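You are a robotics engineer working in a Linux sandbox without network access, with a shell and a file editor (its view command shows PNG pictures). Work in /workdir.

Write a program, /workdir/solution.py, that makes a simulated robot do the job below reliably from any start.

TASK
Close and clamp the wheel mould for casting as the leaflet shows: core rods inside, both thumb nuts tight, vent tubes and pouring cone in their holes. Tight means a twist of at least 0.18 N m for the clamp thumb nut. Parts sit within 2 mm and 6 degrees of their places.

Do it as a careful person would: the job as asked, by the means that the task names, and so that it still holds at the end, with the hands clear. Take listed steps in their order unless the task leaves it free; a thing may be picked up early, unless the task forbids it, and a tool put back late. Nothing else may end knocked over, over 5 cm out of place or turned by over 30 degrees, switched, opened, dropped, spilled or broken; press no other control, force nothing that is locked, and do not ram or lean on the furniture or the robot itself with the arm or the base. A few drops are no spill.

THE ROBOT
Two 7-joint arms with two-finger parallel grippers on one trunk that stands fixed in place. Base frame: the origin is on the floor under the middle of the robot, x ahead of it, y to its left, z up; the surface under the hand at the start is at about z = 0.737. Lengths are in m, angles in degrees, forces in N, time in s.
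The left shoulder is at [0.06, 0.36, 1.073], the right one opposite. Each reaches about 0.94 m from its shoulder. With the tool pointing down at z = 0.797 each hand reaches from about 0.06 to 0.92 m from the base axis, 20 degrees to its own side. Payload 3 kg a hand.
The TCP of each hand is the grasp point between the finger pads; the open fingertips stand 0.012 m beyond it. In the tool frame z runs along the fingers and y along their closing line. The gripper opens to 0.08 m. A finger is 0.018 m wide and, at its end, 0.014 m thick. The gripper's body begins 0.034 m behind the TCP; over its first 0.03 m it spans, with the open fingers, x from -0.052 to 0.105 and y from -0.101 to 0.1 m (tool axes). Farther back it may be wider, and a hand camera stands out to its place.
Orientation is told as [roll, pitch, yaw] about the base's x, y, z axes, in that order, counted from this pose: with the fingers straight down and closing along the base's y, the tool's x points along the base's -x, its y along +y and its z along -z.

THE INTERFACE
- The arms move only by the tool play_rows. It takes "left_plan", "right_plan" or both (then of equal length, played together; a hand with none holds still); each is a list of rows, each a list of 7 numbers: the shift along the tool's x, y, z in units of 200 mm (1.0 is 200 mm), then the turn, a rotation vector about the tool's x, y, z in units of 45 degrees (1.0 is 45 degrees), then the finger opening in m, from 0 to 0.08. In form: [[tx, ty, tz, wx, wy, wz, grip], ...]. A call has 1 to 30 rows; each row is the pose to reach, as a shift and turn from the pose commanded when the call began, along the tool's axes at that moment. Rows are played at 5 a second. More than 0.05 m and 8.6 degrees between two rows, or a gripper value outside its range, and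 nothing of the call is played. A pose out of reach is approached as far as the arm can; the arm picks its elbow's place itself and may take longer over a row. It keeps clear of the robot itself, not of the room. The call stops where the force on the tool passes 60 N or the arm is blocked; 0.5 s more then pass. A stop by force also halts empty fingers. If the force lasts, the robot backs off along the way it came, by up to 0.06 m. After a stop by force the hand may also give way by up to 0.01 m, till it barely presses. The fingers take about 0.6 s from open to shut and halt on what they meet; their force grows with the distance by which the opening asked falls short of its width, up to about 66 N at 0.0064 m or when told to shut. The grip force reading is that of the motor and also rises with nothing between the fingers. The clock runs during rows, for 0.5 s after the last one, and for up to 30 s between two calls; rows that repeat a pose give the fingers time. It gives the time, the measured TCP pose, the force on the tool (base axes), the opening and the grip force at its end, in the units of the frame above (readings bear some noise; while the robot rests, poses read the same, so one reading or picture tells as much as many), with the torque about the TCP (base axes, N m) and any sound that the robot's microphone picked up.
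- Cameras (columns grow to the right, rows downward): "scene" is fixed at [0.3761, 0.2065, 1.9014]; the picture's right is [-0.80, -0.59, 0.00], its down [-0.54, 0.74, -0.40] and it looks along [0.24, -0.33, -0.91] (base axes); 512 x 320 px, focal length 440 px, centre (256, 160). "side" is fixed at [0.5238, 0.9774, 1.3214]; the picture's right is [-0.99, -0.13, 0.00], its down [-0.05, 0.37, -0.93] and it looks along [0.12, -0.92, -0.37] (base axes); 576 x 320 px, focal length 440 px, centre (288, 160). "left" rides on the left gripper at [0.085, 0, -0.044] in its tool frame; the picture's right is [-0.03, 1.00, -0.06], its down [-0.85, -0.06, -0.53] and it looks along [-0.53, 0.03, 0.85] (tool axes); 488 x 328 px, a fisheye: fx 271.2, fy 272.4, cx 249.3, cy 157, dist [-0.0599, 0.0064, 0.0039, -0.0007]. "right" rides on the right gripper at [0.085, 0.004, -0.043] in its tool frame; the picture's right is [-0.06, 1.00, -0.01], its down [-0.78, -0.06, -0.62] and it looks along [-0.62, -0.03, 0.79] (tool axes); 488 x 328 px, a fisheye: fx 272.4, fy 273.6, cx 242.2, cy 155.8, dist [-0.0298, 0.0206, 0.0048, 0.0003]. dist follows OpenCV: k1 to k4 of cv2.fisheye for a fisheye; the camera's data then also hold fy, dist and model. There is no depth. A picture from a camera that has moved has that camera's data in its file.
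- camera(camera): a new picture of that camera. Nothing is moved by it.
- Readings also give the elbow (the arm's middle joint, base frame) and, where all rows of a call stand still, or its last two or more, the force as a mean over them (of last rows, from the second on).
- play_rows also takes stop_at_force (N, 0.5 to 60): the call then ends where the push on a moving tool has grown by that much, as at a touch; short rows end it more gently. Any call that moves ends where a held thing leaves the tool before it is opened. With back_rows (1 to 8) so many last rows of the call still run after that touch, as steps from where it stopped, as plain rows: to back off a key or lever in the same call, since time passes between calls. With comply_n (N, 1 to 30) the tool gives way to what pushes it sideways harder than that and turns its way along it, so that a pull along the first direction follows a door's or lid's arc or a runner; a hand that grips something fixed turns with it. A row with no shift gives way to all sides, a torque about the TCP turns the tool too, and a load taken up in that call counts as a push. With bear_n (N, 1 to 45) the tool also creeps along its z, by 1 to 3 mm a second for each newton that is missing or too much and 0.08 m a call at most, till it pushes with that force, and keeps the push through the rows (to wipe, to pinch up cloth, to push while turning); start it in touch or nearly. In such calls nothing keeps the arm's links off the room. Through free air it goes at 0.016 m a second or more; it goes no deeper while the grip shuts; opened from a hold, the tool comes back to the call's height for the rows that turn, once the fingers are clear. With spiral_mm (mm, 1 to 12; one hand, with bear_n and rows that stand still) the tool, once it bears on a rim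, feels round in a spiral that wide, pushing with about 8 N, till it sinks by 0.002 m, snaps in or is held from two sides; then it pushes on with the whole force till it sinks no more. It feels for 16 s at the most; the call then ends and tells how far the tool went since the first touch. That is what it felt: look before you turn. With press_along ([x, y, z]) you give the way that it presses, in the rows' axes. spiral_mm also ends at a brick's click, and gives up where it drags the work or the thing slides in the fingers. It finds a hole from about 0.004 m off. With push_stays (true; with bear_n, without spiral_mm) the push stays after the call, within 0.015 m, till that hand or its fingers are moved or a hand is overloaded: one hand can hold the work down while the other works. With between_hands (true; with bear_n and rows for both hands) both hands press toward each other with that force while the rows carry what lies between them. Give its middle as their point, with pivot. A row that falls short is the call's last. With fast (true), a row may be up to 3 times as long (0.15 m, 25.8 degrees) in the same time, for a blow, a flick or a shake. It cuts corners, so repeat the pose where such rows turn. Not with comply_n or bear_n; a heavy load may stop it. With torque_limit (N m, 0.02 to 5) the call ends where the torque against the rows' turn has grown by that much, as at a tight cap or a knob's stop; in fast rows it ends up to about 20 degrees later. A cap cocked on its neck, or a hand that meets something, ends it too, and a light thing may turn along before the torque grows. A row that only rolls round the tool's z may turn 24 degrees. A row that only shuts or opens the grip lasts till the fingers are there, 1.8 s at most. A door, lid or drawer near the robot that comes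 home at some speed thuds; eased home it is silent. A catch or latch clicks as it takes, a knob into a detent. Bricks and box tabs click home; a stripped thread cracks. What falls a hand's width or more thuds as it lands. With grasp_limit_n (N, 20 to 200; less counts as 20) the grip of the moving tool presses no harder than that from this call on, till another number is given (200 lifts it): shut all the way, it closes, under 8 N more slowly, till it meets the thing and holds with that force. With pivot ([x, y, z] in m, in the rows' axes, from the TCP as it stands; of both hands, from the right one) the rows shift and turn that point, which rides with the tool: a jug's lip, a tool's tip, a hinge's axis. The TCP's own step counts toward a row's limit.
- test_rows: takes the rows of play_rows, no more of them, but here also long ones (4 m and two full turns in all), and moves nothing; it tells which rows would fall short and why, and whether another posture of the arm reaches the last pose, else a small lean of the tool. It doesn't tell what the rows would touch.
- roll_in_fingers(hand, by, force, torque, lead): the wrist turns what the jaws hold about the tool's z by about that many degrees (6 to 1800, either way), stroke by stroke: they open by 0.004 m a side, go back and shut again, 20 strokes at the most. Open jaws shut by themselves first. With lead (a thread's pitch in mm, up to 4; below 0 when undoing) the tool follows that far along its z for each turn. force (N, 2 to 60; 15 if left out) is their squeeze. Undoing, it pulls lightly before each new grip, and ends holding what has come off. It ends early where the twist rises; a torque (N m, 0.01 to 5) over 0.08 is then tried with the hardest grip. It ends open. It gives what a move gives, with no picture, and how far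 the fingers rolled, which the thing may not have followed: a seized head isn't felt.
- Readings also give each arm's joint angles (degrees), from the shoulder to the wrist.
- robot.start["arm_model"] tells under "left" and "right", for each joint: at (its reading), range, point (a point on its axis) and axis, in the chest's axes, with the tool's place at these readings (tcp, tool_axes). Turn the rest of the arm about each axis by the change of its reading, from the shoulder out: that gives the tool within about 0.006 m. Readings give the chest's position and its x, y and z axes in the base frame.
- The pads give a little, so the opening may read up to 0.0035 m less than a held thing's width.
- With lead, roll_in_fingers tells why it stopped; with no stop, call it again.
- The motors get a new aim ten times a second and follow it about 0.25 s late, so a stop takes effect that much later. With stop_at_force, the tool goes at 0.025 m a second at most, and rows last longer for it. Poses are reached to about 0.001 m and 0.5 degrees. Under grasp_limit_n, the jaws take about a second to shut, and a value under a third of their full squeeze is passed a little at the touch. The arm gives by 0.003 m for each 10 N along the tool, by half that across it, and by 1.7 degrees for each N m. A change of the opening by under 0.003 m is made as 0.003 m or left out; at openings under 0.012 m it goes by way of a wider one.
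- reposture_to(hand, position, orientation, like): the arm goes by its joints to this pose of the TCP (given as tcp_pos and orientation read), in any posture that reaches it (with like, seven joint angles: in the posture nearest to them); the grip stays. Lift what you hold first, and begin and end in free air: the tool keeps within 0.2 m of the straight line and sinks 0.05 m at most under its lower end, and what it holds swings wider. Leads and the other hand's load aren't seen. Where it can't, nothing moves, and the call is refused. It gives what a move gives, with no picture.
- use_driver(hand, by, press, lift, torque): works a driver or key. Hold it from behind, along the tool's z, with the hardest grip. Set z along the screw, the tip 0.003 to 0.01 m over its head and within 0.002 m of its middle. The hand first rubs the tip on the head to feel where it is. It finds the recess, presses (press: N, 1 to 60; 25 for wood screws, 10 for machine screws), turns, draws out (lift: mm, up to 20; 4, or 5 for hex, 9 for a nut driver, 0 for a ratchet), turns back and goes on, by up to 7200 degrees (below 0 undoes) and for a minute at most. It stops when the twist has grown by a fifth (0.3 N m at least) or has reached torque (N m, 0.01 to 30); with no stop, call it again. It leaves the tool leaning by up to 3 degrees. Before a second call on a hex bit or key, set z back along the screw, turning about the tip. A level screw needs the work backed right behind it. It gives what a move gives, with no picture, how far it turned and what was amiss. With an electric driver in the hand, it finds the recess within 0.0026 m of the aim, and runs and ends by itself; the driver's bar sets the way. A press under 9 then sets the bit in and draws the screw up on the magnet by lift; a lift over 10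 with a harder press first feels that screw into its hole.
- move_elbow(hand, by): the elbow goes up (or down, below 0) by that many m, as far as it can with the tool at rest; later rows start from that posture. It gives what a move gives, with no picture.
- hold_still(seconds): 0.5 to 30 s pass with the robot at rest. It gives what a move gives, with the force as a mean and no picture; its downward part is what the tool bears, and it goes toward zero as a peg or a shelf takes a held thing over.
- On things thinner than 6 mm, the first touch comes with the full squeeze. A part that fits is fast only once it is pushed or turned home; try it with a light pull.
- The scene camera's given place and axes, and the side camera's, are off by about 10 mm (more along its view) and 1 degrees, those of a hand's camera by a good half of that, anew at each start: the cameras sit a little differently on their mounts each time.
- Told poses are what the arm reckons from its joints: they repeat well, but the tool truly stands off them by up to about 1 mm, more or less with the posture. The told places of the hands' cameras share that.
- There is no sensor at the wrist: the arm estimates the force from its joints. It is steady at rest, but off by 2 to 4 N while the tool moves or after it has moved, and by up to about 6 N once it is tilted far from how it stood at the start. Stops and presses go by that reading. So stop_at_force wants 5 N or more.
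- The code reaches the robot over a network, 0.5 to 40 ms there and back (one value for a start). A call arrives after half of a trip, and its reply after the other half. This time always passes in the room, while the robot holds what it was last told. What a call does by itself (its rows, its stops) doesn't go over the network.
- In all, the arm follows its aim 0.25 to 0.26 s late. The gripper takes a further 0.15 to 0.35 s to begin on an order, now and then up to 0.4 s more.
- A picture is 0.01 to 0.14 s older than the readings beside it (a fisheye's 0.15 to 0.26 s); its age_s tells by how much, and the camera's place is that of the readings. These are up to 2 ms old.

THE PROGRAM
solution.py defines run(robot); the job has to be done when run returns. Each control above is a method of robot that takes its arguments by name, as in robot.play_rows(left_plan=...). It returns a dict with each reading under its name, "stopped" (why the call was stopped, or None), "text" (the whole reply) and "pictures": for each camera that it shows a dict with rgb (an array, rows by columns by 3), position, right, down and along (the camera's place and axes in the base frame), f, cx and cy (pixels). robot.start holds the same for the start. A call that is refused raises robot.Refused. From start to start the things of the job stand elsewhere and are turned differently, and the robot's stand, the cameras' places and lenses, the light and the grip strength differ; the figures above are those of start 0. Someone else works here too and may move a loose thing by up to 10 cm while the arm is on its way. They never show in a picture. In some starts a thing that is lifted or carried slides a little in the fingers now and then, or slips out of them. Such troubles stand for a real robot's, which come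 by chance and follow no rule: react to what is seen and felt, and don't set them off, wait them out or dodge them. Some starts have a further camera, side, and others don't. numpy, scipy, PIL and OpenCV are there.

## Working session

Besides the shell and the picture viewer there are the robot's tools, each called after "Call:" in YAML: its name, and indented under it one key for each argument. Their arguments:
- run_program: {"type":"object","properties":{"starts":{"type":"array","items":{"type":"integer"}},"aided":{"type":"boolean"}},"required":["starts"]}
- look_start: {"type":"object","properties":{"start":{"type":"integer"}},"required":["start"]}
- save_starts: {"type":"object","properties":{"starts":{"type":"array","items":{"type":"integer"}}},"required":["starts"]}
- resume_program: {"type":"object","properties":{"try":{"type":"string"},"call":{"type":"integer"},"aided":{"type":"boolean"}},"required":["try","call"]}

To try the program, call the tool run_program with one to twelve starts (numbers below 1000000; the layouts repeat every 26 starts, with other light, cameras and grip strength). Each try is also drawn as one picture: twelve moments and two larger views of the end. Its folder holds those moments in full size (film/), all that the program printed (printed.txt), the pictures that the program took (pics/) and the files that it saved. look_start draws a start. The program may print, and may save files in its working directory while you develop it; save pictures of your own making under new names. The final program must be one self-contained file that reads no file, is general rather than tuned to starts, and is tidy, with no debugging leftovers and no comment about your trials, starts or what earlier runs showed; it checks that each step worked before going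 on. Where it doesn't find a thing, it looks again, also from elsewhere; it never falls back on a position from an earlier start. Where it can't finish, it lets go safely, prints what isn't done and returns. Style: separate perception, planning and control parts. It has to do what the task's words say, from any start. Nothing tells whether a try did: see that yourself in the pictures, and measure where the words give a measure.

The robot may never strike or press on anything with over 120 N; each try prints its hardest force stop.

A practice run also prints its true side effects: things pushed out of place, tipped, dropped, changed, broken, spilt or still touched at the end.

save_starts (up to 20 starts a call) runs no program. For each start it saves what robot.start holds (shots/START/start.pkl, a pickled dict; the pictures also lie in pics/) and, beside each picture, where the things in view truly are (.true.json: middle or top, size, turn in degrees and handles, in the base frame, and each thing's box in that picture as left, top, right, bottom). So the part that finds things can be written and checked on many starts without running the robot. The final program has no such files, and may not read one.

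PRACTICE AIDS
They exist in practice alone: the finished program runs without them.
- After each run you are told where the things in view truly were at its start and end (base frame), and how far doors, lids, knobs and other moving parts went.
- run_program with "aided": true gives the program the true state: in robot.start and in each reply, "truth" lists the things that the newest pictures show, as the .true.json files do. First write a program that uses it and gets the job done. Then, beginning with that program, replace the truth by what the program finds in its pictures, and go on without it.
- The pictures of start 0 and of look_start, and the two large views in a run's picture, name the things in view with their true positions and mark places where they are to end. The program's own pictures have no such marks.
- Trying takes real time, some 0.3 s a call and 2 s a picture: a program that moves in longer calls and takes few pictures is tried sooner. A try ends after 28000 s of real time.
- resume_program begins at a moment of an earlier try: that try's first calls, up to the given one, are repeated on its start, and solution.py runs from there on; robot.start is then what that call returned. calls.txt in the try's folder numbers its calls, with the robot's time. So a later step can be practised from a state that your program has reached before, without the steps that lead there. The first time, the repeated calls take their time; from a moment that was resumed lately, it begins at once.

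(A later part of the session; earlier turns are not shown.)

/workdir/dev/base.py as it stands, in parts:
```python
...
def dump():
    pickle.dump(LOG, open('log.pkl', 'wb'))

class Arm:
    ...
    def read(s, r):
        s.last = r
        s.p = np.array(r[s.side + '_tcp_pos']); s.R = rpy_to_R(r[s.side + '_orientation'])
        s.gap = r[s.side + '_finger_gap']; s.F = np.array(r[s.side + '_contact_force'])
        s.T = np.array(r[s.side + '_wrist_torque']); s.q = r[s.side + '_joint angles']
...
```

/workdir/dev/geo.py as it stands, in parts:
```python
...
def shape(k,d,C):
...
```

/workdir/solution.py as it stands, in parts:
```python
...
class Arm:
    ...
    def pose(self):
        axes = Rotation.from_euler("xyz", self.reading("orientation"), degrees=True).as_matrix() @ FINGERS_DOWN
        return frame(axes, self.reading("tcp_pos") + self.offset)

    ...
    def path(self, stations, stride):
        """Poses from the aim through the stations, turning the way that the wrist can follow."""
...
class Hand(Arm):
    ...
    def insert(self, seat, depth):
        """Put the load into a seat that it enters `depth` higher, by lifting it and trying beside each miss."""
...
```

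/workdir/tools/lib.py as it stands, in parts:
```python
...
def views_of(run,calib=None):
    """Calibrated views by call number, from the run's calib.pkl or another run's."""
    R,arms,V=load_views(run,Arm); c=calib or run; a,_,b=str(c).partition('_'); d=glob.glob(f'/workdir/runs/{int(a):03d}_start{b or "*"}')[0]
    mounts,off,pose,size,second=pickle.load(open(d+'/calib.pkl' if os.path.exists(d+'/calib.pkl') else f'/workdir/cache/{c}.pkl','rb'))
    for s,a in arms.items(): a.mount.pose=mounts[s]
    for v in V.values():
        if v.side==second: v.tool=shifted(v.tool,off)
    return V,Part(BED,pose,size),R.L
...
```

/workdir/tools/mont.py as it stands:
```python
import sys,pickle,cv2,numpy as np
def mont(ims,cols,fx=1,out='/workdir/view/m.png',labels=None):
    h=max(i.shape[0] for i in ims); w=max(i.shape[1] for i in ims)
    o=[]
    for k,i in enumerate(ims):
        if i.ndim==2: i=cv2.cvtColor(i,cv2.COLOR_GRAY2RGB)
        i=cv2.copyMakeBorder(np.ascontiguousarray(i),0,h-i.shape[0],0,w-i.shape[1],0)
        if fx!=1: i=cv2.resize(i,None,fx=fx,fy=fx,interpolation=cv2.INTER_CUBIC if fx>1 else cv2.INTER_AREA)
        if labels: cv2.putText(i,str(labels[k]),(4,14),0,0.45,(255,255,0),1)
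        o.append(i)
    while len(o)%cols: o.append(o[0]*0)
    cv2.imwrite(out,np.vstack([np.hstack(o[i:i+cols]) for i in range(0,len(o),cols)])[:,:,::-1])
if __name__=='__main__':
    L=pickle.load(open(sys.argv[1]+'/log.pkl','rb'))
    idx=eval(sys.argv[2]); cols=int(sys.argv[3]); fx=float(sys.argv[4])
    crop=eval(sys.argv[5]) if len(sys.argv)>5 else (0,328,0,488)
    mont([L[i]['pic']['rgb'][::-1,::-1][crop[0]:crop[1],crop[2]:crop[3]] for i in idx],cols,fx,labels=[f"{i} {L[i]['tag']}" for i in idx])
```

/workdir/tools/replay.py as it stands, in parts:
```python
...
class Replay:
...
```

```bash
cd /workdir && grep -v "guess\|tight \|stroke" runs/046_start8024/notes.txt | cut -c1-230 | sed -n '36,400p' | awk '/peck|in hand|down/{c++; if(c>40 && c%10) next} {print}' | head -130
```

```text
[141 t=264]     down [ 0.1   0.11 -0.57] [ 2.   1.  -0.6]
[145 t=270]   result 0.93 [ 0.33 -0.08 -1.  ] 0.0 @611.2,-87.4,751.5
[145 t=270] ===== blue mould half blue mould half fit left 1.3 [  0.  -0. -65.] [ -0.   0. -96.]
[149 t=275]   mould 0.95 clam @612.8,-65.4,740.5 pink @613.2,-65.1,750.0
[149 t=275]   result 0.85 [-0.01 -0.01 -0.76] 0.1 @615.6,-42.9,751.8
[149 t=275]   result 0.84 [ 0.23  0.01 -0.84] 0.2 @611.1,-87.1,751.8
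[153 t=281]   located 0.86 @643.2,152.3,740.7 [ 0.13 -0.19 -0.17]
[156 t=285]   hover 0.92 @643.2,152.3,740.8
[160 t=292]   reached 0.0 [ 0.7  0.  -0.6]
[163 t=295]   gripped @643.2,152.3,740.8 48.8 50.1 17.7 [ 0.7  0.  -0.7]
[166 t=300]   in hand 0.88 [-0.29  0.13  0.19] [ 0.02  0.04 -0.02] @613.3,-64.8,795.5 48.8 mould 0.92
[168 t=304]    peck 0 [0. 0.] [-0.03  0.02] depth 13.7
[169 t=308]     down [0.41 0.34 0.07] [ 0.   0.1 -0.5]
[173 t=314]   result 0.94 [ 0.17  0.1  -0.05] 0.3 @613.7,-64.9,766.6
[173 t=314] ===== pressure plate pressure plate fit right 2.3 [-0. -0. 98.] [-0.  0. 84.]
   [174] ! move_elbow left hand out of reach, approached as far as the arm can: row 1
[179 t=326]   mould 0.93 clam @612.8,-66.0,740.4 pink @613.3,-65.4,750.2 blue @613.6,-65.2,766.7
[183 t=331]   located 0.99 @725.3,-78.6,740.8 [-0.15 -0.14  0.06]
[186 t=336]   hover 0.97 @725.3,-78.7,740.7
[188 t=339]   reached 0.0 [ 1.  -0.1  1.1]
[191 t=341]   gripped @725.2,-78.6,740.7 44.1 44.5 40.9 [1.  0.  1.1]
   [193] ! play_rows stopped in row 6 (right hand): the held thing left the tool; 
[193 t=345] SETBACK the pressure plate slipped out of the fingers
[213 t=386] survey 8 8 late @676.6,-70.5,745.8  nut @753.8,-176.1,741.1  nut @736.2,-324.9,741.0 cone @730.0,-237.5,741.0 tube @725.0,29.2,742.2 tube @729.4,70.5,742.2
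[213 t=386] ===== pressure plate pressure plate slide right 14.7 [ 0.  0. 30.] [ 0.  0. 30.]
[217 t=422]   located 0.99 @676.5,-70.5,745.7 [-0.08  0.02 -0.06]
[220 t=431]   slide [ 28.49 -28.08   0.  ] [0.9 1.6 1.5]
[221 t=434]   slid [0.2 1.9 0.5] @705.1,-98.6,745.8
   [234] ! move_elbow left hand out of reach, approached as far as the arm can: row 1
   [235] ! move_elbow left hand out of reach, approached as far as the arm can: row 1
   [236] ! move_elbow left hand out of reach, approached as far as the arm can: row 1
[245 t=480] survey 8 8 late @676.8,-70.5,745.7  nut @753.9,-176.0,741.0  nut @736.3,-325.0,740.9 cone @730.1,-237.5,741.1 tube @729.4,70.6,742.2 tube @725.1,29.2,742.2
[245 t=480] ===== pressure plate pressure plate slide right 14.8 [-0.  0. 30.] [-0.  0. 30.]
[249 t=516]   located 0.99 @676.4,-70.7,745.7 [-0.35 -0.22  0.01]
[252 t=525]   slide [ 28.48 -28.09   0.  ] [-1.1  1.   0.4]
[253 t=528]   slid [-0.5  0.9  0.1] @705.3,-98.6,745.7
   [257] ! move_elbow right hand out of reach, approached as far as the arm can: row 1
   [267] ! move_elbow left hand out of reach, approached as far as the arm can: row 1
[276 t=574] survey 8 8 late @676.8,-70.5,745.6  nut @753.8,-176.2,741.0  nut @736.2,-325.0,741.0 cone @730.1,-237.6,740.9 tube @725.2,29.1,742.2 tube @729.5,70.5,742.2
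[276 t=574] ===== pressure plate pressure plate slide right 14.7 [ 0.  0. 30.] [ 0.  0. 30.]
[280 t=610]   located 0.99 @676.6,-70.5,745.4 [-0.23  0.08 -0.2 ]
[283 t=619]   slide [ 28.47 -28.09   0.  ] [ 0.3  1.5 -0.1]
[284 t=622]   slid [1.1 2.3 0.2] @705.3,-98.6,745.6
   [288] ! move_elbow right hand out of reach, approached as far as the arm can: row 1
   [298] ! move_elbow left hand out of reach, approached as far as the arm can: row 1
   [299] ! move_elbow left hand out of reach, approached as far as the arm can: row 1
   [300] ! move_elbow left hand out of reach, approached as far as the arm can: row 1
[309 t=670] survey 8 8 late @676.7,-70.5,745.7  nut @753.8,-176.0,741.1  nut @736.3,-325.0,741.0 cone @730.1,-237.5,741.1 tube @725.0,29.2,742.2 tube @729.5,70.5,742.2
[309 t=670] ===== pressure plate pressure plate slide right 14.8 [-0. -0. 30.] [-0. -0. 30.]
[313 t=706]   located 0.99 @676.6,-70.7,745.6 [-0.18 -0.15 -0.09]
[316 t=714]   slide [ 28.48 -28.09   0.  ] [0.6 1.2 1.2]
[317 t=718]   slid [ 0.1  1.3 -0.5] @705.2,-98.6,745.7
   [330] ! move_elbow left hand out of reach, approached as far as the arm can: row 1
[339 t=763] survey 8 8 late @676.7,-70.4,745.6  nut @753.8,-176.0,740.9  nut @736.4,-324.9,740.8 cone @730.1,-237.5,741.0 tube @729.3,70.6,742.2 tube @725.0,29.2,742.2
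[339 t=763] ===== pressure plate pressure plate slide right 14.7 [ 0. -0. 30.] [ 0. -0. 30.]
[343 t=799]   located 0.99 @676.8,-70.6,745.4 [ 0.08 -0.18 -0.2 ]
[346 t=808]   slide [ 28.45 -28.12   0.  ] [0.7 0.3 1.4]
[347 t=811]   slid [ 0.8  1.4 -0.1] @705.1,-98.5,745.6
   [351] ! move_elbow right hand out of reach, approached as far as the arm can: row 1
[369 t=855] survey 8 8 late @676.9,-70.5,745.7  nut @753.9,-176.0,741.1  nut @736.3,-324.8,741.0 cone @730.1,-237.4,740.9 tube @725.2,29.2,742.2 tube @729.5,70.6,742.2
[369 t=855] ===== pressure plate pressure plate slide right 14.8 [ 0. -0. 30.] [ 0. -0. 30.]
[373 t=891]   located 0.99 @676.5,-70.6,745.7 [-0.34 -0.12 -0.  ]
[376 t=900]   slide [ 28.46 -28.11   0.  ] [1.2 2.  0.9]
[377 t=904]   slid [ 0.3  1.5 -0.8] @705.3,-98.6,745.7
[398 t=947] survey 8 8 late @676.9,-70.5,745.6  nut @753.9,-176.1,741.1  nut @736.2,-324.9,741.0 cone @730.1,-237.5,740.9 tube @725.1,29.1,742.2 tube @729.4,70.6,742.2
[398 t=947] ===== pressure plate pressure plate slide right 14.7 [ 0.  0. 30.] [ 0.  0. 30.]
[402 t=983]   located 0.99 @676.8,-70.6,745.3 [-0.06 -0.14 -0.2 ]
[405 t=992]   slide [ 28.47 -28.1    0.  ] [1.5 2.5 1.4]
[406 t=995]   slid [ 0.9  1.7 -1.3] @705.3,-98.6,745.6
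   [410] ! move_elbow right hand out of reach, approached as far as the arm can: row 1
[428 t=1040] survey 8 8 late @676.9,-70.7,745.6  nut @753.9,-176.1,741.1  nut @736.3,-325.0,741.0 cone @730.3,-237.6,740.9 tube @725.2,29.1,742.2 tube @729.5,70.6,742.2
[428 t=1040] ===== pressure plate pressure plate slide right 14.8 [ 0.  0. 30.] [ 0.  0. 30.]
[432 t=1076]   located 0.99 @676.6,-70.6,745.5 [-0.26  0.   -0.09]
[435 t=1084]   slide [ 28.43 -28.14   0.  ] [0.9 1.  0.2]
[436 t=1088]   slid [0.  1.1 0.9] @705.3,-98.8,745.6
   [440] ! move_elbow right hand out of reach, approached as far as the arm can: row 1
   [450] ! move_elbow left hand out of reach, approached as far as the arm can: row 1
   [451] ! move_elbow left hand out of reach, approached as far as the arm can: row 1
   [452] ! move_elbow left hand out of reach, approached as far as the arm can: row 1
[461 t=1134] survey 8 8 late @676.8,-70.6,745.7  nut @753.9,-176.0,741.1  nut @736.3,-324.8,741.1 cone @730.1,-237.5,741.1 tube @729.4,70.6,742.2 tube @725.1,29.1,742.2
[461 t=1134] SETBACK the pressure plate cannot be taken
   [471] ! move_elbow left hand out of reach, approached as far as the arm can: row 1
   [472] ! move_elbow left hand out of reach, approached as far as the arm can: row 1
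   [473] ! move_elbow left hand out of reach, approached as far as the arm can: row 1
   [483] ! move_elbow right hand out of reach, approached as far as the arm can: row 1
   [484] ! move_elbow right hand out of reach, approached as far as the arm can: row 1
   [485] ! move_elbow right hand out of reach, approached as far as the arm can: row 1
   [499] ! move_elbow left hand out of reach, approached as far as the arm can: row 1
   [500] ! move_elbow left hand out of reach, approached as far as the arm can: row 1
   [501] ! move_elbow left hand out of reach, approached as far as the arm can: row 1
[514 t=1255] survey 8 8 late @676.8,-70.6,745.7  nut @753.7,-176.0,741.0  nut @736.1,-325.0,740.9 cone @730.0,-237.5,741.0 tube @729.5,70.6,742.2 tube @725.2,29.2,742.2
[514 t=1255] ===== pressure plate pressure plate slide right 14.7 [-0. -0. 30.] [-0. -0. 30.]
[518 t=1292]   located 0.99 @676.7,-70.9,745.6 [-0.09 -0.29 -0.11]
[521 t=1301]   slide [ 28.41 -28.16   0.  ] [ 0.4  1.3 -0.5]
[522 t=1305]   slid [ 1.4  1.5 -0.6] @705.2,-98.8,745.7
   [526] ! move_elbow right hand out of reach, approached as far as the arm can: row 1
   [536] ! move_elbow left hand out of reach, approached as far as the arm can: row 1
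   [537] ! move_elbow left hand out of reach, approached as far as the arm can: row 1
[570 t=1408] survey 8 8 late @676.8,-70.6,745.6  nut @736.2,-324.9,741.1  nut @753.8,-175.9,741.0 cone @730.0,-237.4,740.9 tube @725.2,29.3,742.2 tube @729.5,70.7,742.2
[570 t=1408] ===== pressure plate pressure plate slide right 14.8 [-0. -0. 30.] [-0. -0. 30.]
[574 t=1444]   located 0.99 @676.6,-70.7,745.6 [-0.2  -0.1   0.02]
[577 t=1453]   slide [ 28.41 -28.16   0.  ] [ 0.8  2.1 -0.2]
[578 t=1456]   slid [ 0.4  2.2 -0.6] @705.2,-98.8,745.6
   [600] ! move_elbow right hand out of reach, approached as far as the arm can: row 1
   [601] ! move_elbow right hand out of reach, approached as far as the arm can: row 1
   [602] ! move_elbow right hand out of reach, approached as far as the arm can: row 1
   [616] ! move_elbow left hand out of reach, approached as far as the arm can: row 1
   [617] ! move_elbow left hand out of reach, approached as far as the arm can: row 1
   [618] ! move_elbow left hand out of reach, approached as far as the arm can: row 1
[631 t=1571] survey 8 8 late @676.8,-70.6,745.7  nut @753.8,-176.0,741.1  nut @736.2,-325.0,740.9 cone @730.0,-237.5,741.0 tube @729.6,70.6,742.2 tube @725.2,29.2,742.2
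[631 t=1571] ===== pressure plate pressure plate slide right 14.8 [-0.  0. 30.] [-0.  0. 30.]
[635 t=1608]   located 0.99 @676.7,-70.8,745.4 [-0.16 -0.2  -0.24]
[638 t=1617]   slide [ 28.41 -28.15   0.  ] [1.4 0.6 0.3]
[639 t=1620]   slid [ 2.2  3.1 -0.3] @705.2,-98.7,745.7
   [643] ! move_elbow right hand out of reach, approached as far as the arm can: row 1
   [653] ! move_elbow left hand out of reach, approached as far as the arm can: row 1
   [663] ! move_elbow right hand out of reach, approached as far as the arm can: row 1
   [664] ! move_elbow right hand out of reach, approached as far as the arm can: row 1
   [665] ! move_elbow right hand out of reach, approached as far as the arm can: row 1
[689 t=1725] survey 8 8 late @676.8,-70.6,745.6  nut @753.9,-176.0,741.0  nut @736.3,-324.9,741.0 cone @730.2,-237.6,740.9 tube @725.1,29.3,742.2 tube @729.5,70.7,742.2
[689 t=1725] ===== pressure plate pressure plate slide right 14.8 [-0.  0. 30.] [-0.  0. 30.]
[693 t=1762]   located 0.99 @676.7,-70.7,745.5 [-0.11 -0.07 -0.11]
[696 t=1770]   slide [ 28.42 -28.15   0.  ] [0.9 2.5 0.6]
[697 t=1774]   slid [ 1.   2.  -0.3] @705.3,-98.8,745.6
   [719] ! move_elbow right hand out of reach, approached as far as the arm can: row 1
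   [720] ! move_elbow right hand out of reach, approached as far as the arm can: row 1
   [721] ! move_elbow right hand out of reach, approached as far as the arm can: row 1
   [735] ! move_elbow left hand out of reach, approached as far as the arm can: row 1
   [736] ! move_elbow left hand out of reach, approached as far as the arm can: row 1
   [737] ! move_elbow left hand out of reach, approached as far as the arm can: row 1
```

```bash
cd /workdir && cat tools/replay.py tools/rerun.py; nproc; grep -v "guess\|tight " runs/046_start8019/notes.txt | cut -c1-200 | grep -B6 -A3 "on stud"; grep -n "force on" runs/046_start8024/notes.txt; grep -v guess runs/046_start8024/notes.txt | grep -B5 -A5 "force on" | cut -c1-200
```

```text
"""Replays a run's log through a program (no checks on the commands), for offline study."""
import glob,pickle,cv2,numpy as np
class Done(BaseException): pass
def load_log(run,pics=True):
    a,_,b=str(run).partition('_'); d=glob.glob(f'/workdir/runs/{int(a):03d}_start{b or "*"}')[0]; L=pickle.load(open(d+'/log.pkl','rb'))
    C=[r['pictures'][k['camera']] for n,k,r in L if n=='camera']
    F=sorted(glob.glob(d+'/pics/*.png'),key=lambda f:int(f.split('/')[-1].split('_')[0]))[-len(C):]
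    for c,f in zip(C,F):
        if pics and c['rgb'] is None: c['rgb']=np.ascontiguousarray(cv2.imread(f)[:,:,::-1])
    return L
class Replay:
    class Refused(Exception): pass
    def __init__(s,run,upto=10**9):
        s.L=load_log(run); s.start=s.L[0][2]; s.i=0; s.upto=upto
    def __getattr__(s,n):
        def f(**kw):
            s.i+=1
            if s.i>=len(s.L) or s.i>s.upto or s.L[s.i][0]!=n: raise Done(f'{s.i} {n}')
            return s.L[s.i][2]
        return f
def load_views(run,Arm):
    """All hand views of a run, by call number, with uncalibrated mounts."""
    R=Replay(run); rd=dict(R.start); arms={s:Arm(R,s,rd) for s in('left','right')}; V={}
    for i,(n,kw,r) in enumerate(R.L):
        if n=='camera':
            if kw['camera'] in arms: R.i=i-1; V[i]=arms[kw['camera']].look(); V[i].side=kw['camera']; V[i].truth=r.get('truth')
        else: rd.update(r)
    return R,arms,V
"""rerun(RUN, upto, file): replays a program on a log and returns its globals and the frames at that call"""
import os; os.environ.setdefault('OPENBLAS_NUM_THREADS','1')
import sys,glob; sys.path.insert(0,'/workdir/tools')
from replay import Replay,Done
from mont import mont
def rerun(run,upto,file=None,withdraw=False):
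    a,_,b=str(run).partition('_'); d=glob.glob(f'/workdir/runs/{int(a):03d}_start{b or "*"}')[0]
    file=file or d+'/solution.py'; G={'__name__':'sol'}; os.chdir('/tmp')
    exec(compile(open(file).read(),file,'exec'),G); fr={}
    def stop(*a,**k): pass
    if not withdraw: G['Job'].withdraw=stop
    try: G['run'](Replay(run,upto))
    except Done as e:
        tb=e.__traceback__
        while tb: fr[tb.tb_frame.f_code.co_name]=dict(tb.tb_frame.f_locals); tb=tb.tb_next
        print('stopped at',e,list(fr))
    os.chdir('/workdir'); return G,fr
2
[223 t=389]   hover 0.94 @683.4,-329.2,753.2
[225 t=392]   reached 0.0 [ 1.2  0.2 -0.3]
[228 t=394]   gripped @683.6,-329.2,753.0 23.2 24.3 36.7 [ 1.   0.7 -0.4]
[231 t=400]   in hand 0.96 [ 0.16  0.03 -0.  ] [-0.01  0.   -0.  ] @618.9,-19.0,825.2 23.2 mould 0.94
[233 t=404]    peck 0 [0. 0.] [0.19 0.04] depth 0.9
[234 t=406]     down [-0.28  0.    0.26] [0.7 0.7 0.7]
[236 t=407]   on stud 0.799 0.935 [ 0.38 -0.27] @618.5,-18.6,808.6
[237 t=408]     stroke 2 True -0.03 [1. 1. 0.] [0, 0]
[241 t=416]     stroke 180 True 0.0 [ 0.6  0.1 -0.8] [0, 0]
[245 t=424]     stroke 180 True 0.1 [ 0.3 -0.4 -1. ] [0, 0]
--
[326 t=570]   hover 0.98 @614.4,-230.1,753.0
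[328 t=574]   reached 0.0 [-0.4 -0.3 -0.7]
[331 t=576]   gripped @614.4,-230.1,753.0 23.6 24.3 35.9 [-0.2 -0.3 -0.6]
[334 t=581]   in hand 0.97 [ 0.1   0.12 -0.  ] [-0.01  0.   -0.  ] @621.0,-142.7,826.0 23.6 mould 0.96
[340 t=590]    peck 0 [0. 0.] [-0.17 -0.11] depth 0.9
[341 t=592]     down [ 0.33 -0.29  1.49] [0.  0.1 0.2]
[343 t=593]   on stud 0.849 0.907 [2.57 0.81] @622.9,-143.5,810.1
[345 t=597] SETBACK the thumb nut is not on its stud
[347 t=601]   in hand 0.94 [ 0.28  0.1  -0.  ] [-0.02 -0.    0.  ] @608.5,69.6,767.5 23.2 mould 0.1
[349 t=604]     down [0.44 0.87 1.37] [ 0.5 -0.4  0.3]
--
[380 t=672]   hover 0.98 @609.4,70.3,753.0
[383 t=677]   reached 0.0 [0.  0.4 1.3]
[386 t=679]   gripped @609.4,70.3,753.1 23.2 24.3 37.6 [0.4 0.3 1.6]
[389 t=685]   in hand 0.97 [ 0.29  0.14 -0.  ] [-0.  0. -0.] @619.9,-143.3,826.0 23.2 mould 0.97
[391 t=688]    peck 0 [0. 0.] [-0.04 -0.07] depth 0.9
[392 t=690]     down [ 0.01 -0.38 -0.97] [ 1.7 -0.1 -0.2]
[394 t=691]   on stud 0.876 0.971 [ 1.07 -0.34] @620.4,-143.8,808.3
[395 t=692]     stroke 4 True -0.06 [1.3 1.7 0.2] [0, 0]
[399 t=700]     stroke 180 True -0.11 [ 0.   0.5 -0.3] [0, 0]
[403 t=709]     stroke 180 True -0.02 [ 0.4  0.4 -1.4] [0, 0]
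```

```bash
cd /workdir && cat > /tmp/v.py <<'EOF'
exec(open('/workdir/tools/lib.py').read())
ims=[];lab=[]
for run,ks in (('46_8015',(166,283,337,418)),('46_8019',(343,394)),('46_8024',(215,217,211))):
    V,bed,L=views_of(run)
    for k in ks:
        ims.append(V[k].image.astype('u1')[::-1,::-1]); lab.append(f'{run} {k}')
mont(ims,3,1,labels=lab)
EOF
python3 /tmp/v.py
```

```text
(no output)
```

View /workdir/view/m.png

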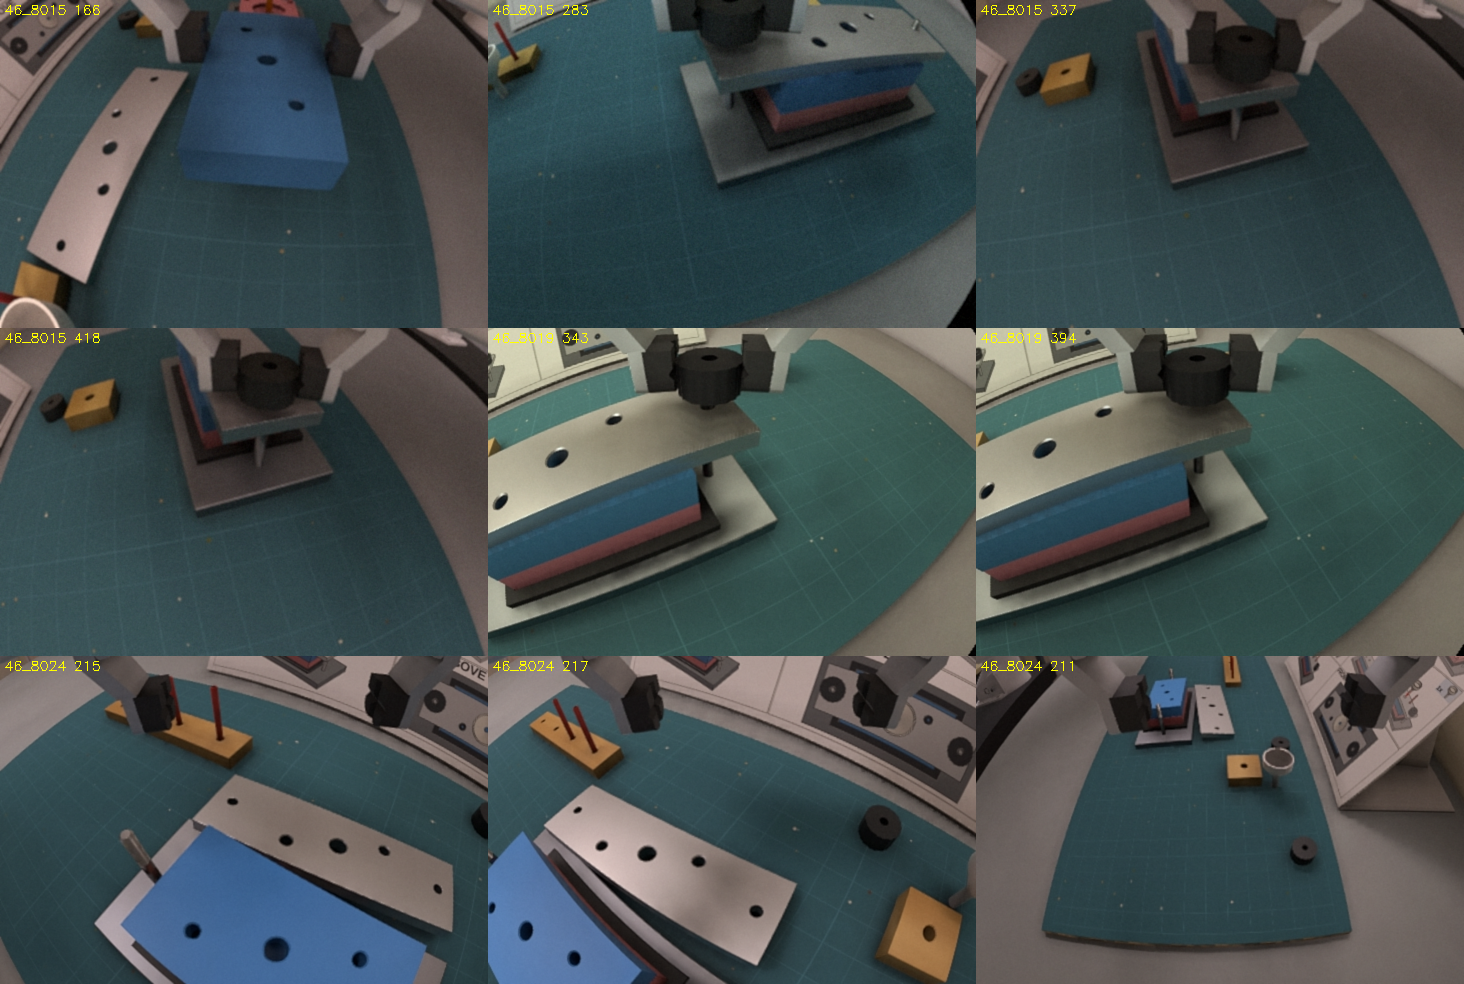

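```bash
cd /workdir && cat > /tmp/col.py <<'EOF'
import os; os.environ['OPENBLAS_NUM_THREADS']='1'
import sys,glob,pickle; sys.path.insert(0,'/workdir/tools')
from replay import Replay,Done
s=sys.argv[1]; file=f'/workdir/runs/046_start{s}/solution.py'; G={'__name__':'sol'}; os.makedirs(f'/tmp/w{s}',exist_ok=True); os.chdir(f'/tmp/w{s}')
exec(compile(open(file).read(),file,'exec'),G); G['Job'].withdraw=lambda *a:None
real=G['off_stud']; out=[]
P=lambda p:(p.shape.name,p.pose.copy(),p.size)
def hook(nut,mould,view,others):
    out.append((s,len(G['TAP'].log)-1,P(nut),[P(p) for p in mould],[P(p) for p in others if p not in mould])); return real(nut,mould,view,others)
G['off_stud']=hook
try: G['run'](Replay('46_'+s))
except Done as e: print('done',e)
pickle.dump(out,open(f'/workdir/cache/stud_{s}.pkl','wb'))
EOF
seq 8013 8023 | xargs -P2 -n1 python3 /tmp/col.py | grep -v Setback | sort | uniq -c
```

```text
     11 The mould is closed and clamped, with its tubes and cone in.
      1 cpu 132
      2 cpu 40
      1 cpu 43
      1 cpu 44
      1 cpu 45
      2 cpu 50
      1 cpu 51
      1 cpu 63
      1 cpu 94
```

```bash
cd /workdir && ls && wc -l src/* && cat build.sh && cat src/40_plan.py
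```

```text
build.sh
cache
dev
final_032.py
final_038.py
pics
runs
shots
solution.py
src
start0
tools
view
  291 src/10_shapes.py
  331 src/20_fit.py
  272 src/30_find.py
   57 src/35_scene.py
  291 src/40_plan.py
  122 src/50_arm.py
  309 src/55_hand.py
  258 src/60_job.py
 1931 total
#!/bin/sh
# build.sh [dev files]  |  build.sh final
cd /workdir
if [ "$1" = final ]; then cat src/*.py | grep -v '^ *note(' > solution.py; else cat src/*.py "$@" dev/wrap.py > solution.py; fi
python3 -c "import ast;ast.parse(open('/workdir/solution.py').read())" && wc -l solution.py


# ======================================================================================================
# Planning: what an arm reaches, what a hand would touch, and how to take each part
# ======================================================================================================

def tool_pose(origin, yaw, lean=0.0):
    """The tool with its camera looking toward `yaw` and its fingers leaning that way by `lean`."""
    return frame(rotation(yaw * UP) @ rotation([0, -lean, 0]) @ FINGERS_DOWN, origin)


class Reach:
    """The limits of one arm: how far it stretches and how far its wrist turns."""

    def __init__(self, start, side):
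        model = start["arm_model"][side]
        points, along = np.array(model["point"]), np.array(model["tool_axes"][2])
        self.outward = 1 if side == "left" else -1
        self.shoulder = np.array(start["chest position"]) + points[0] @ np.array(start["chest axes"])
        self.length = np.linalg.norm(points[3] - points[0]) + np.linalg.norm(points[4] - points[3])
        hand = np.array(model["tcp"]) - points[4]
        self.hand_length, self.wrist_offset = hand @ along, np.linalg.norm(np.cross(hand, along))

    def spare(self, pose):
        """How much farther the arm could stretch at a pose."""
        along, ray = pose[:3, 2], pose[:3, 3] - self.shoulder
        wrist = ray - self.hand_length * along - self.wrist_offset * unit(ray - (ray @ along) * along)
        return self.length - np.linalg.norm(wrist)

    def easy_yaw(self, point):
        """The yaw in the middle of the wrist's range: somewhat inward from looking away from the shoulder."""
        return bearing(point - self.shoulder) - 40 * self.outward

    def angles(self, pose):
        """A pose's tilt about the base's x and y, and its yaw as the wrist would reach it."""
        tilt, middle = swing(UP, -pose[:3, 2]), self.easy_yaw(pose[:3, 3])
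        yaw = bearing(-(rotation(-tilt) @ pose[:3, 0]))
        return np.array([tilt[0], tilt[1], middle + wrapped(yaw - middle)])

    @staticmethod
    def axes(angles):
        return rotation([angles[0], angles[1], 0]) @ rotation(angles[2] * UP) @ FINGERS_DOWN

    def wrist_turn(self, pose):
        """How far the hand is turned anticlockwise from the middle of the wrist's range."""
        return self.angles(pose)[2] - self.easy_yaw(pose[:3, 3])

    def allows(self, pose):
        across = self.outward * (self.shoulder[1] - pose[1, 3])
        return self.spare(pose) > 0.008 and abs(self.wrist_turn(pose)) < 122 and across < pose[0, 3] + 0.03

    def nearest(self, pose):
        """A pose, drawn toward the shoulder as far as it takes to reach it."""
        while self.spare(pose) < 0.01:
            pose = shifted(pose, 0.005 * unit((self.shoulder - pose[:3, 3]) * [1, 1, 0]))
        return pose


HAND_BODY = [Block((-30, -102, -120), (30, 102, -35)), Block((-54, -20, -120), (0, 20, -44)),
             Block((70, -20, -100), (100, 20, -44)), Block((30, -20, -110), (116, 20, -58)),
             Block((-60, -60, -260), (60, 60, -110))]
HAND_CORNERS = np.vstack([block.skin(1000) for block in HAND_BODY]) * MM

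# How far down a standing part the fingertips may reach, and where a lying one is taken, in millimetres from its foot.
FINGERTIP_LEVEL = {PINK_HALF: 7.5, BLUE_HALF: 4.0, PLATE: 1.7, NUT: 3.0, ROD: 18.0, TUBE: 37.0, CONE: 33.0}
SIDE_GRIP_LEVEL = {ROD: 1.0, TUBE: 14.0, CONE: 8.5}
PITCHES = (0, 7, -7, 14, -14, 20, -20, 25, -25, 28, -28, 31, -31, 35, -35, 40, -40)
MARGINS = (12 * MM, 6 * MM)
NEAR = 0.16

# A grip: the tool's pose and its way out in the part's frame, the width gripped, and the fingers' opening round it.
Grip = namedtuple("Grip", "hold way_out width opening")
# One hand's move of a part from one pose to another. A part that lies is picked up by the other hand first.
Move = namedtuple("Move", "cost side part grip start goal pickup", defaults=[None] * 6)
NO_MOVE = Move(np.inf)


def cheapest(moves):
    return min([NO_MOVE, *moves], key=lambda move: move.cost)


def guises(shape, pose):
    """The poses in which a part looks just the same."""
    return [pose @ upright((0, 0, 0), yaw) for yaw in range(0, 360, 8 if shape.round else 180)]


def fingertip_depth(lean):
    """How far the leaning fingers reach below the tool's origin."""
    return (12 * np.cos(np.radians(lean)) + 9 * abs(np.sin(np.radians(lean)))) * MM


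def grip_on(part, pitch, margin, along=0.0):
    """A grip from above that closes along the part's y and leans about it."""
    place = np.array([along, 0, FINGERTIP_LEVEL[part.shape]]) * part.size + fingertip_depth(pitch) * UP
    width = 2 * part.shape.half_width * part.size
    return Grip(tool_pose(place, 0, pitch), UP, width, width + margin)


def side_grip(part, margin):
    """A grip on the lower end of a rod, a tube or the cone's stem, with the fingertips just past its axis."""
    width = 2 * (STEM_RADIUS if part.shape is CONE else part.shape.half_width) * part.size
    hold = tool_pose((-11.7 * MM, 0, SIDE_GRIP_LEVEL[part.shape] * part.size), 0, 90)
    return Grip(hold, -hold[:3, 2], width, width + margin)


def is_side_grip(grip):
    return grip.way_out[2] < 0.5


def clearance(tool, opening, obstacles):
    """The least room between the hand and the obstacles' points on a straight way down to a pose."""
    obstacles = obstacles[np.linalg.norm((obstacles - tool[:3, 3])[:, :2], axis=1) < 0.22]
    local = transform(inverse(tool), np.vstack([obstacles - rise * UP for rise in (0, 0.02, 0.05)])) / MM
    local = local[(local[:, 2] < 25) & (np.abs(local[:, :2]) < 130).all(1)]
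    return min(block.distance(local).min(initial=99) for block in HAND_BODY + finger_blocks(opening + 2 * MM)) * MM


def pose_cost(reach, tool, opening, around):
    """How awkward a pose is for an arm; infinite where it is out of reach or the hand has no room."""
    if not (reach.allows(tool) and reach.allows(shifted(tool, 0.1 * UP))) or tool[2, 2] > -0.6:
        return np.inf
    fingertips = transform(tool, [(x * 9 * MM, y * (opening / 2 + 14 * MM), 12 * MM) for x in BOTH for y in BOTH])
    if fingertips[:, 2].min() < around.floor - 0.5 * MM:
        return np.inf
    room = min(clearance(tool, opening, around.points), transform(tool, HAND_CORNERS)[:, 2].min() - around.floor)
    if room < around.leeway:
        return np.inf
    from_straight = reach.wrist_turn(tool) - 25 * reach.outward
    return 4 * MM / min(room, 12 * MM) + (from_straight / 100) ** 2 + 0.01 / min(reach.spare(tool), 0.2)


def easiest(poses, reach, grip, around):
    """Of some poses of a part, the one that suits an arm and a grip best, with its cost."""
    costs = [pose_cost(reach, pose @ grip.hold, grip.opening, around) for pose in poses]
    return (min(costs), poses[np.argmin(costs)]) if poses else (np.inf, None)


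def plan_carry(part, goals, reaches, around, pitches):
    """The best arm and grip from above to take a part to one of the goals."""
    best, starts = NO_MOVE, guises(part.shape, part.pose)
    offsets = (0.0,) if part.shape.round else (0.0, 15.0, -15.0, 30.0, -30.0)
    for margin, along, pitch, (side, reach) in itertools.product(MARGINS, offsets, pitches, reaches.items()):
        grip, ends = grip_on(part, pitch, margin, along), []
        cost = abs(pitch) / 5 + abs(along) / 6 + 2 * MARGINS.index(margin)
        for choices in (starts, goals):
            if cost < best.cost:
                more, pose = easiest(choices, reach, grip, around)
                cost, ends = cost + more, [*ends, pose]
        best = cheapest([best, Move(cost, side, part, grip, *ends)])
    return best


def plan_hand_over(part, goals, reaches, around):
    """The best way for one hand to pick up a lying part, and for the other to take it on to one of the goals."""
    moves, grip = [], grip_on(part, 0, MARGINS[0])
    for giver, taker in itertools.permutations(reaches):
        onward, goal = easiest(goals, reaches[taker], grip, around)
        for sign, margin in itertools.product(BOTH if part.shape.slender else (1,), MARGINS):
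            axis, first = sign * part.pose[:3, 2], side_grip(part, margin)
            across = unit(np.cross(UP, axis))
            start = frame(np.column_stack([np.cross(across, axis), across, axis]),
                          part.middle - part.shape.height / 2 * part.size * axis)
            cost = onward + easiest([start], reaches[giver], first, around)[0] + 2 * MARGINS.index(margin)
            moves.append(Move(cost, taker, part, grip, None, goal, Move(cost, giver, part, first, start)))
    return cheapest(moves)


def plan_move(part, goals, reaches, around, pitches=PITCHES):
    goals = [pose for goal in goals for pose in guises(part.shape, goal)]
    if part.shape in INSERTS and tilt_of(part.pose) > 42:
        return plan_hand_over(part, goals, reaches, around)
    return plan_carry(part, goals, reaches, around, pitches)


def fingertips_at(place, yaw, lean):
    tool = tool_pose(place + fingertip_depth(lean) * UP, yaw, lean)
    return shifted(tool, -12 * MM * tool[:3, 2] * [1, 1, 0])


def sliding_poses(part, way):
    """Poses of the shut fingers that slide a part one way, with their costs: behind it, or bearing on its top."""
    skin, leans = part.skin(), (0, 15, -15, 28, -28, 40, -40)
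    square = part.shape.round or abs(wrapped(bearing(way) - bearing(part.pose[:3, 0]), 90)) < 1
    if square and part.stands and part.shape not in INSERTS:
        for lean, yaw in itertools.product(leans, range(0, 360, 90)):
            tool = fingertips_at(part.origin + 2 * MM * UP, bearing(way) + yaw, lean)
            while clearance(tool, 0, skin) < 3 * MM:
                tool = shifted(tool, -2 * MM * way)
            yield abs(lean) / 10 + yaw % 180 / 90, tool
    top = skin[skin[:, 2] > skin[:, 2].max() - MM].mean(0)
    ahead = ((skin - top) @ way).max() * way
    for lean, off, yaw in itertools.product(leans, (0, 0.6, -0.5), range(0, 360, 15)):
        yield 8 + abs(lean) / 10 + 4 * abs(off - 0.2), fingertips_at(top + off * ahead - 6 * MM * UP, yaw, lean)


def slides(part, around):
    """The shifts by which a part can be slid without running into anything, each with the room along it."""
    skin, lying = part.skin(), tilt_of(part.pose) > 42
    walls = KDTree(around.points[around.points[:, 2] > skin[:, 2].min() + 2 * MM])
    for yaw in range(0, 360, 180 if part.shape is NUT and lying else 45):
        shifts = np.arange(13)[:, None] * 5 * MM * heading(bearing(part.pose[:3, 2 if lying else 0]) + yaw)
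        room = [walls.query(skin + shift)[0].min() for shift in shifts]
        for last in (4, 8, 12):
            if min(room[1:last + 1]) > min(room[0], 6 * MM) - MM:
                yield shifts[last], np.mean(room[1:last + 1])


def plan_slide(part, reaches, around, prospect):
    """How to slide a part to the pose with the best prospect. This also tips a nut off its rim."""
    best = NO_MOVE
    for shift, room in slides(part, around):
        move = NO_MOVE
        for (cost, tool), (side, reach) in itertools.product(sliding_poses(part, unit(shift)), reaches.items()):
            for share in (0, 1, 0.5):
                if cost < min(move.cost, best.cost):
                    cost += pose_cost(reach, shifted(tool, share * shift), 0, around)
            if cost < move.cost:
                grip = Grip(inverse(part.pose) @ tool, part.pose[2, :3], 0.0, 0.0)
                move = Move(cost, side, part, grip, part.pose, shifted(part.pose, shift))
        if move.cost < best.cost:
            rest = prospect(part, move.goal) + 10 * MM / (room + MM) + 20 * np.linalg.norm(shift)
            best = cheapest([best, move._replace(cost=move.cost + rest)])
    return best


def free_spots(part, scene):
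    """Poses on the near half of the mat in which a part can be put down, those next to the bed first."""
    mat = scene.mat
    spots = grid(mat.pose @ upright((-0.35 * mat.half_depth, 0, 0)), 0.065, mat.half_length - 0.07, 0.03).reshape(-1, 3)
    room = KDTree(scene.around(part).points[:, :2]).query(spots[:, :2])[0]
    room = np.minimum(room - part.shape.half_length * part.size, 0.05)
    order = np.argsort(np.linalg.norm(spots - scene.bed.origin, axis=1) - 5 * room)
    return [frame(mat.pose[:3, :3], spot) for spot in spots[order][room[order] > 0.012][:16]]


def plan_put_down(load, grip, reach, scene):
    """Where a hand can get rid of its load. What is held from the side is laid flat."""
    lie = np.eye(4)
    if is_side_grip(grip):
        lie = frame(rotation([0, 90, 0]), (-grip.hold[2, 3], 0, 0))
    for spot in free_spots(load, scene):
        poses = [shifted(pose @ lie, 3 * MM * UP) for pose in guises(load.shape, spot)]
        cost, pose = easiest(poses, reach, grip, scene.around())
        if cost < np.inf:
            return pose
    raise Setback(f"there is no room to put the {load.shape.name} down")


def plan_step(parts, goal, reaches, scene):
    """The next move toward getting one of some like parts to a goal, and its kind: fit, aside or slide.

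    A part that lies in the goal's way comes first. Where no grip serves both ends, the part is put down on a free
    spot, or else a neighbour is, or else it is slid clear.
    """
    def direct(part, *ignored):
        return plan_move(part, [goal], reaches, scene.around(part, *ignored), (0,) if part.shape is NUT else PITCHES)

    def aside(part, spots, *ignored):
        return plan_move(part, spots, reaches, scene.around(part, *ignored))

    def neighbours(part):
        near = [other for other in scene.loose if 0 < apart(other.pose, part.pose) < NEAR]
        return sorted(near, key=lambda other: apart(other.pose, part.pose))

    def away_from(part, other):
        return aside(other, [spot for spot in free_spots(other, scene) if apart(spot, part.pose) > NEAR][:4])

    def prospect(part, pose):
        """The cost of going on from a pose. Where there is no grip either, nearer to the mat's middle is better."""
        return min(direct(part.at(pose), part).cost, 40 + 600 * apart(pose, scene.mat.pose))

    def choices():
        yield "fit", cheapest(map(direct, parts))
        for part in parts:
            stages = (spot for spot in free_spots(part, scene) if direct(part.at(spot), part).side)
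            stages = list(itertools.islice(stages, 4))
            yield "aside", aside(part, stages)
            for other in neighbours(part):
                if aside(part, stages, other).side:
                    yield "aside", away_from(part, other)
        slide = cheapest(plan_slide(part, reaches, scene.around(part), prospect) for part in parts)
        if not slide.side or prospect(slide.part, slide.goal) > prospect(slide.part, slide.start):
            for other in neighbours(parts[0]):
                yield "aside", away_from(parts[0], other)
        yield "slide", slide

    parts = [part for part in parts if np.linalg.norm((part.middle - goal[:3, 3])[:2]) < 0.05] or parts
    for kind, move in choices():
        if move.side:
            return kind, move
    raise Setback(f"there is no room to take the {parts[0].shape.name}")
```

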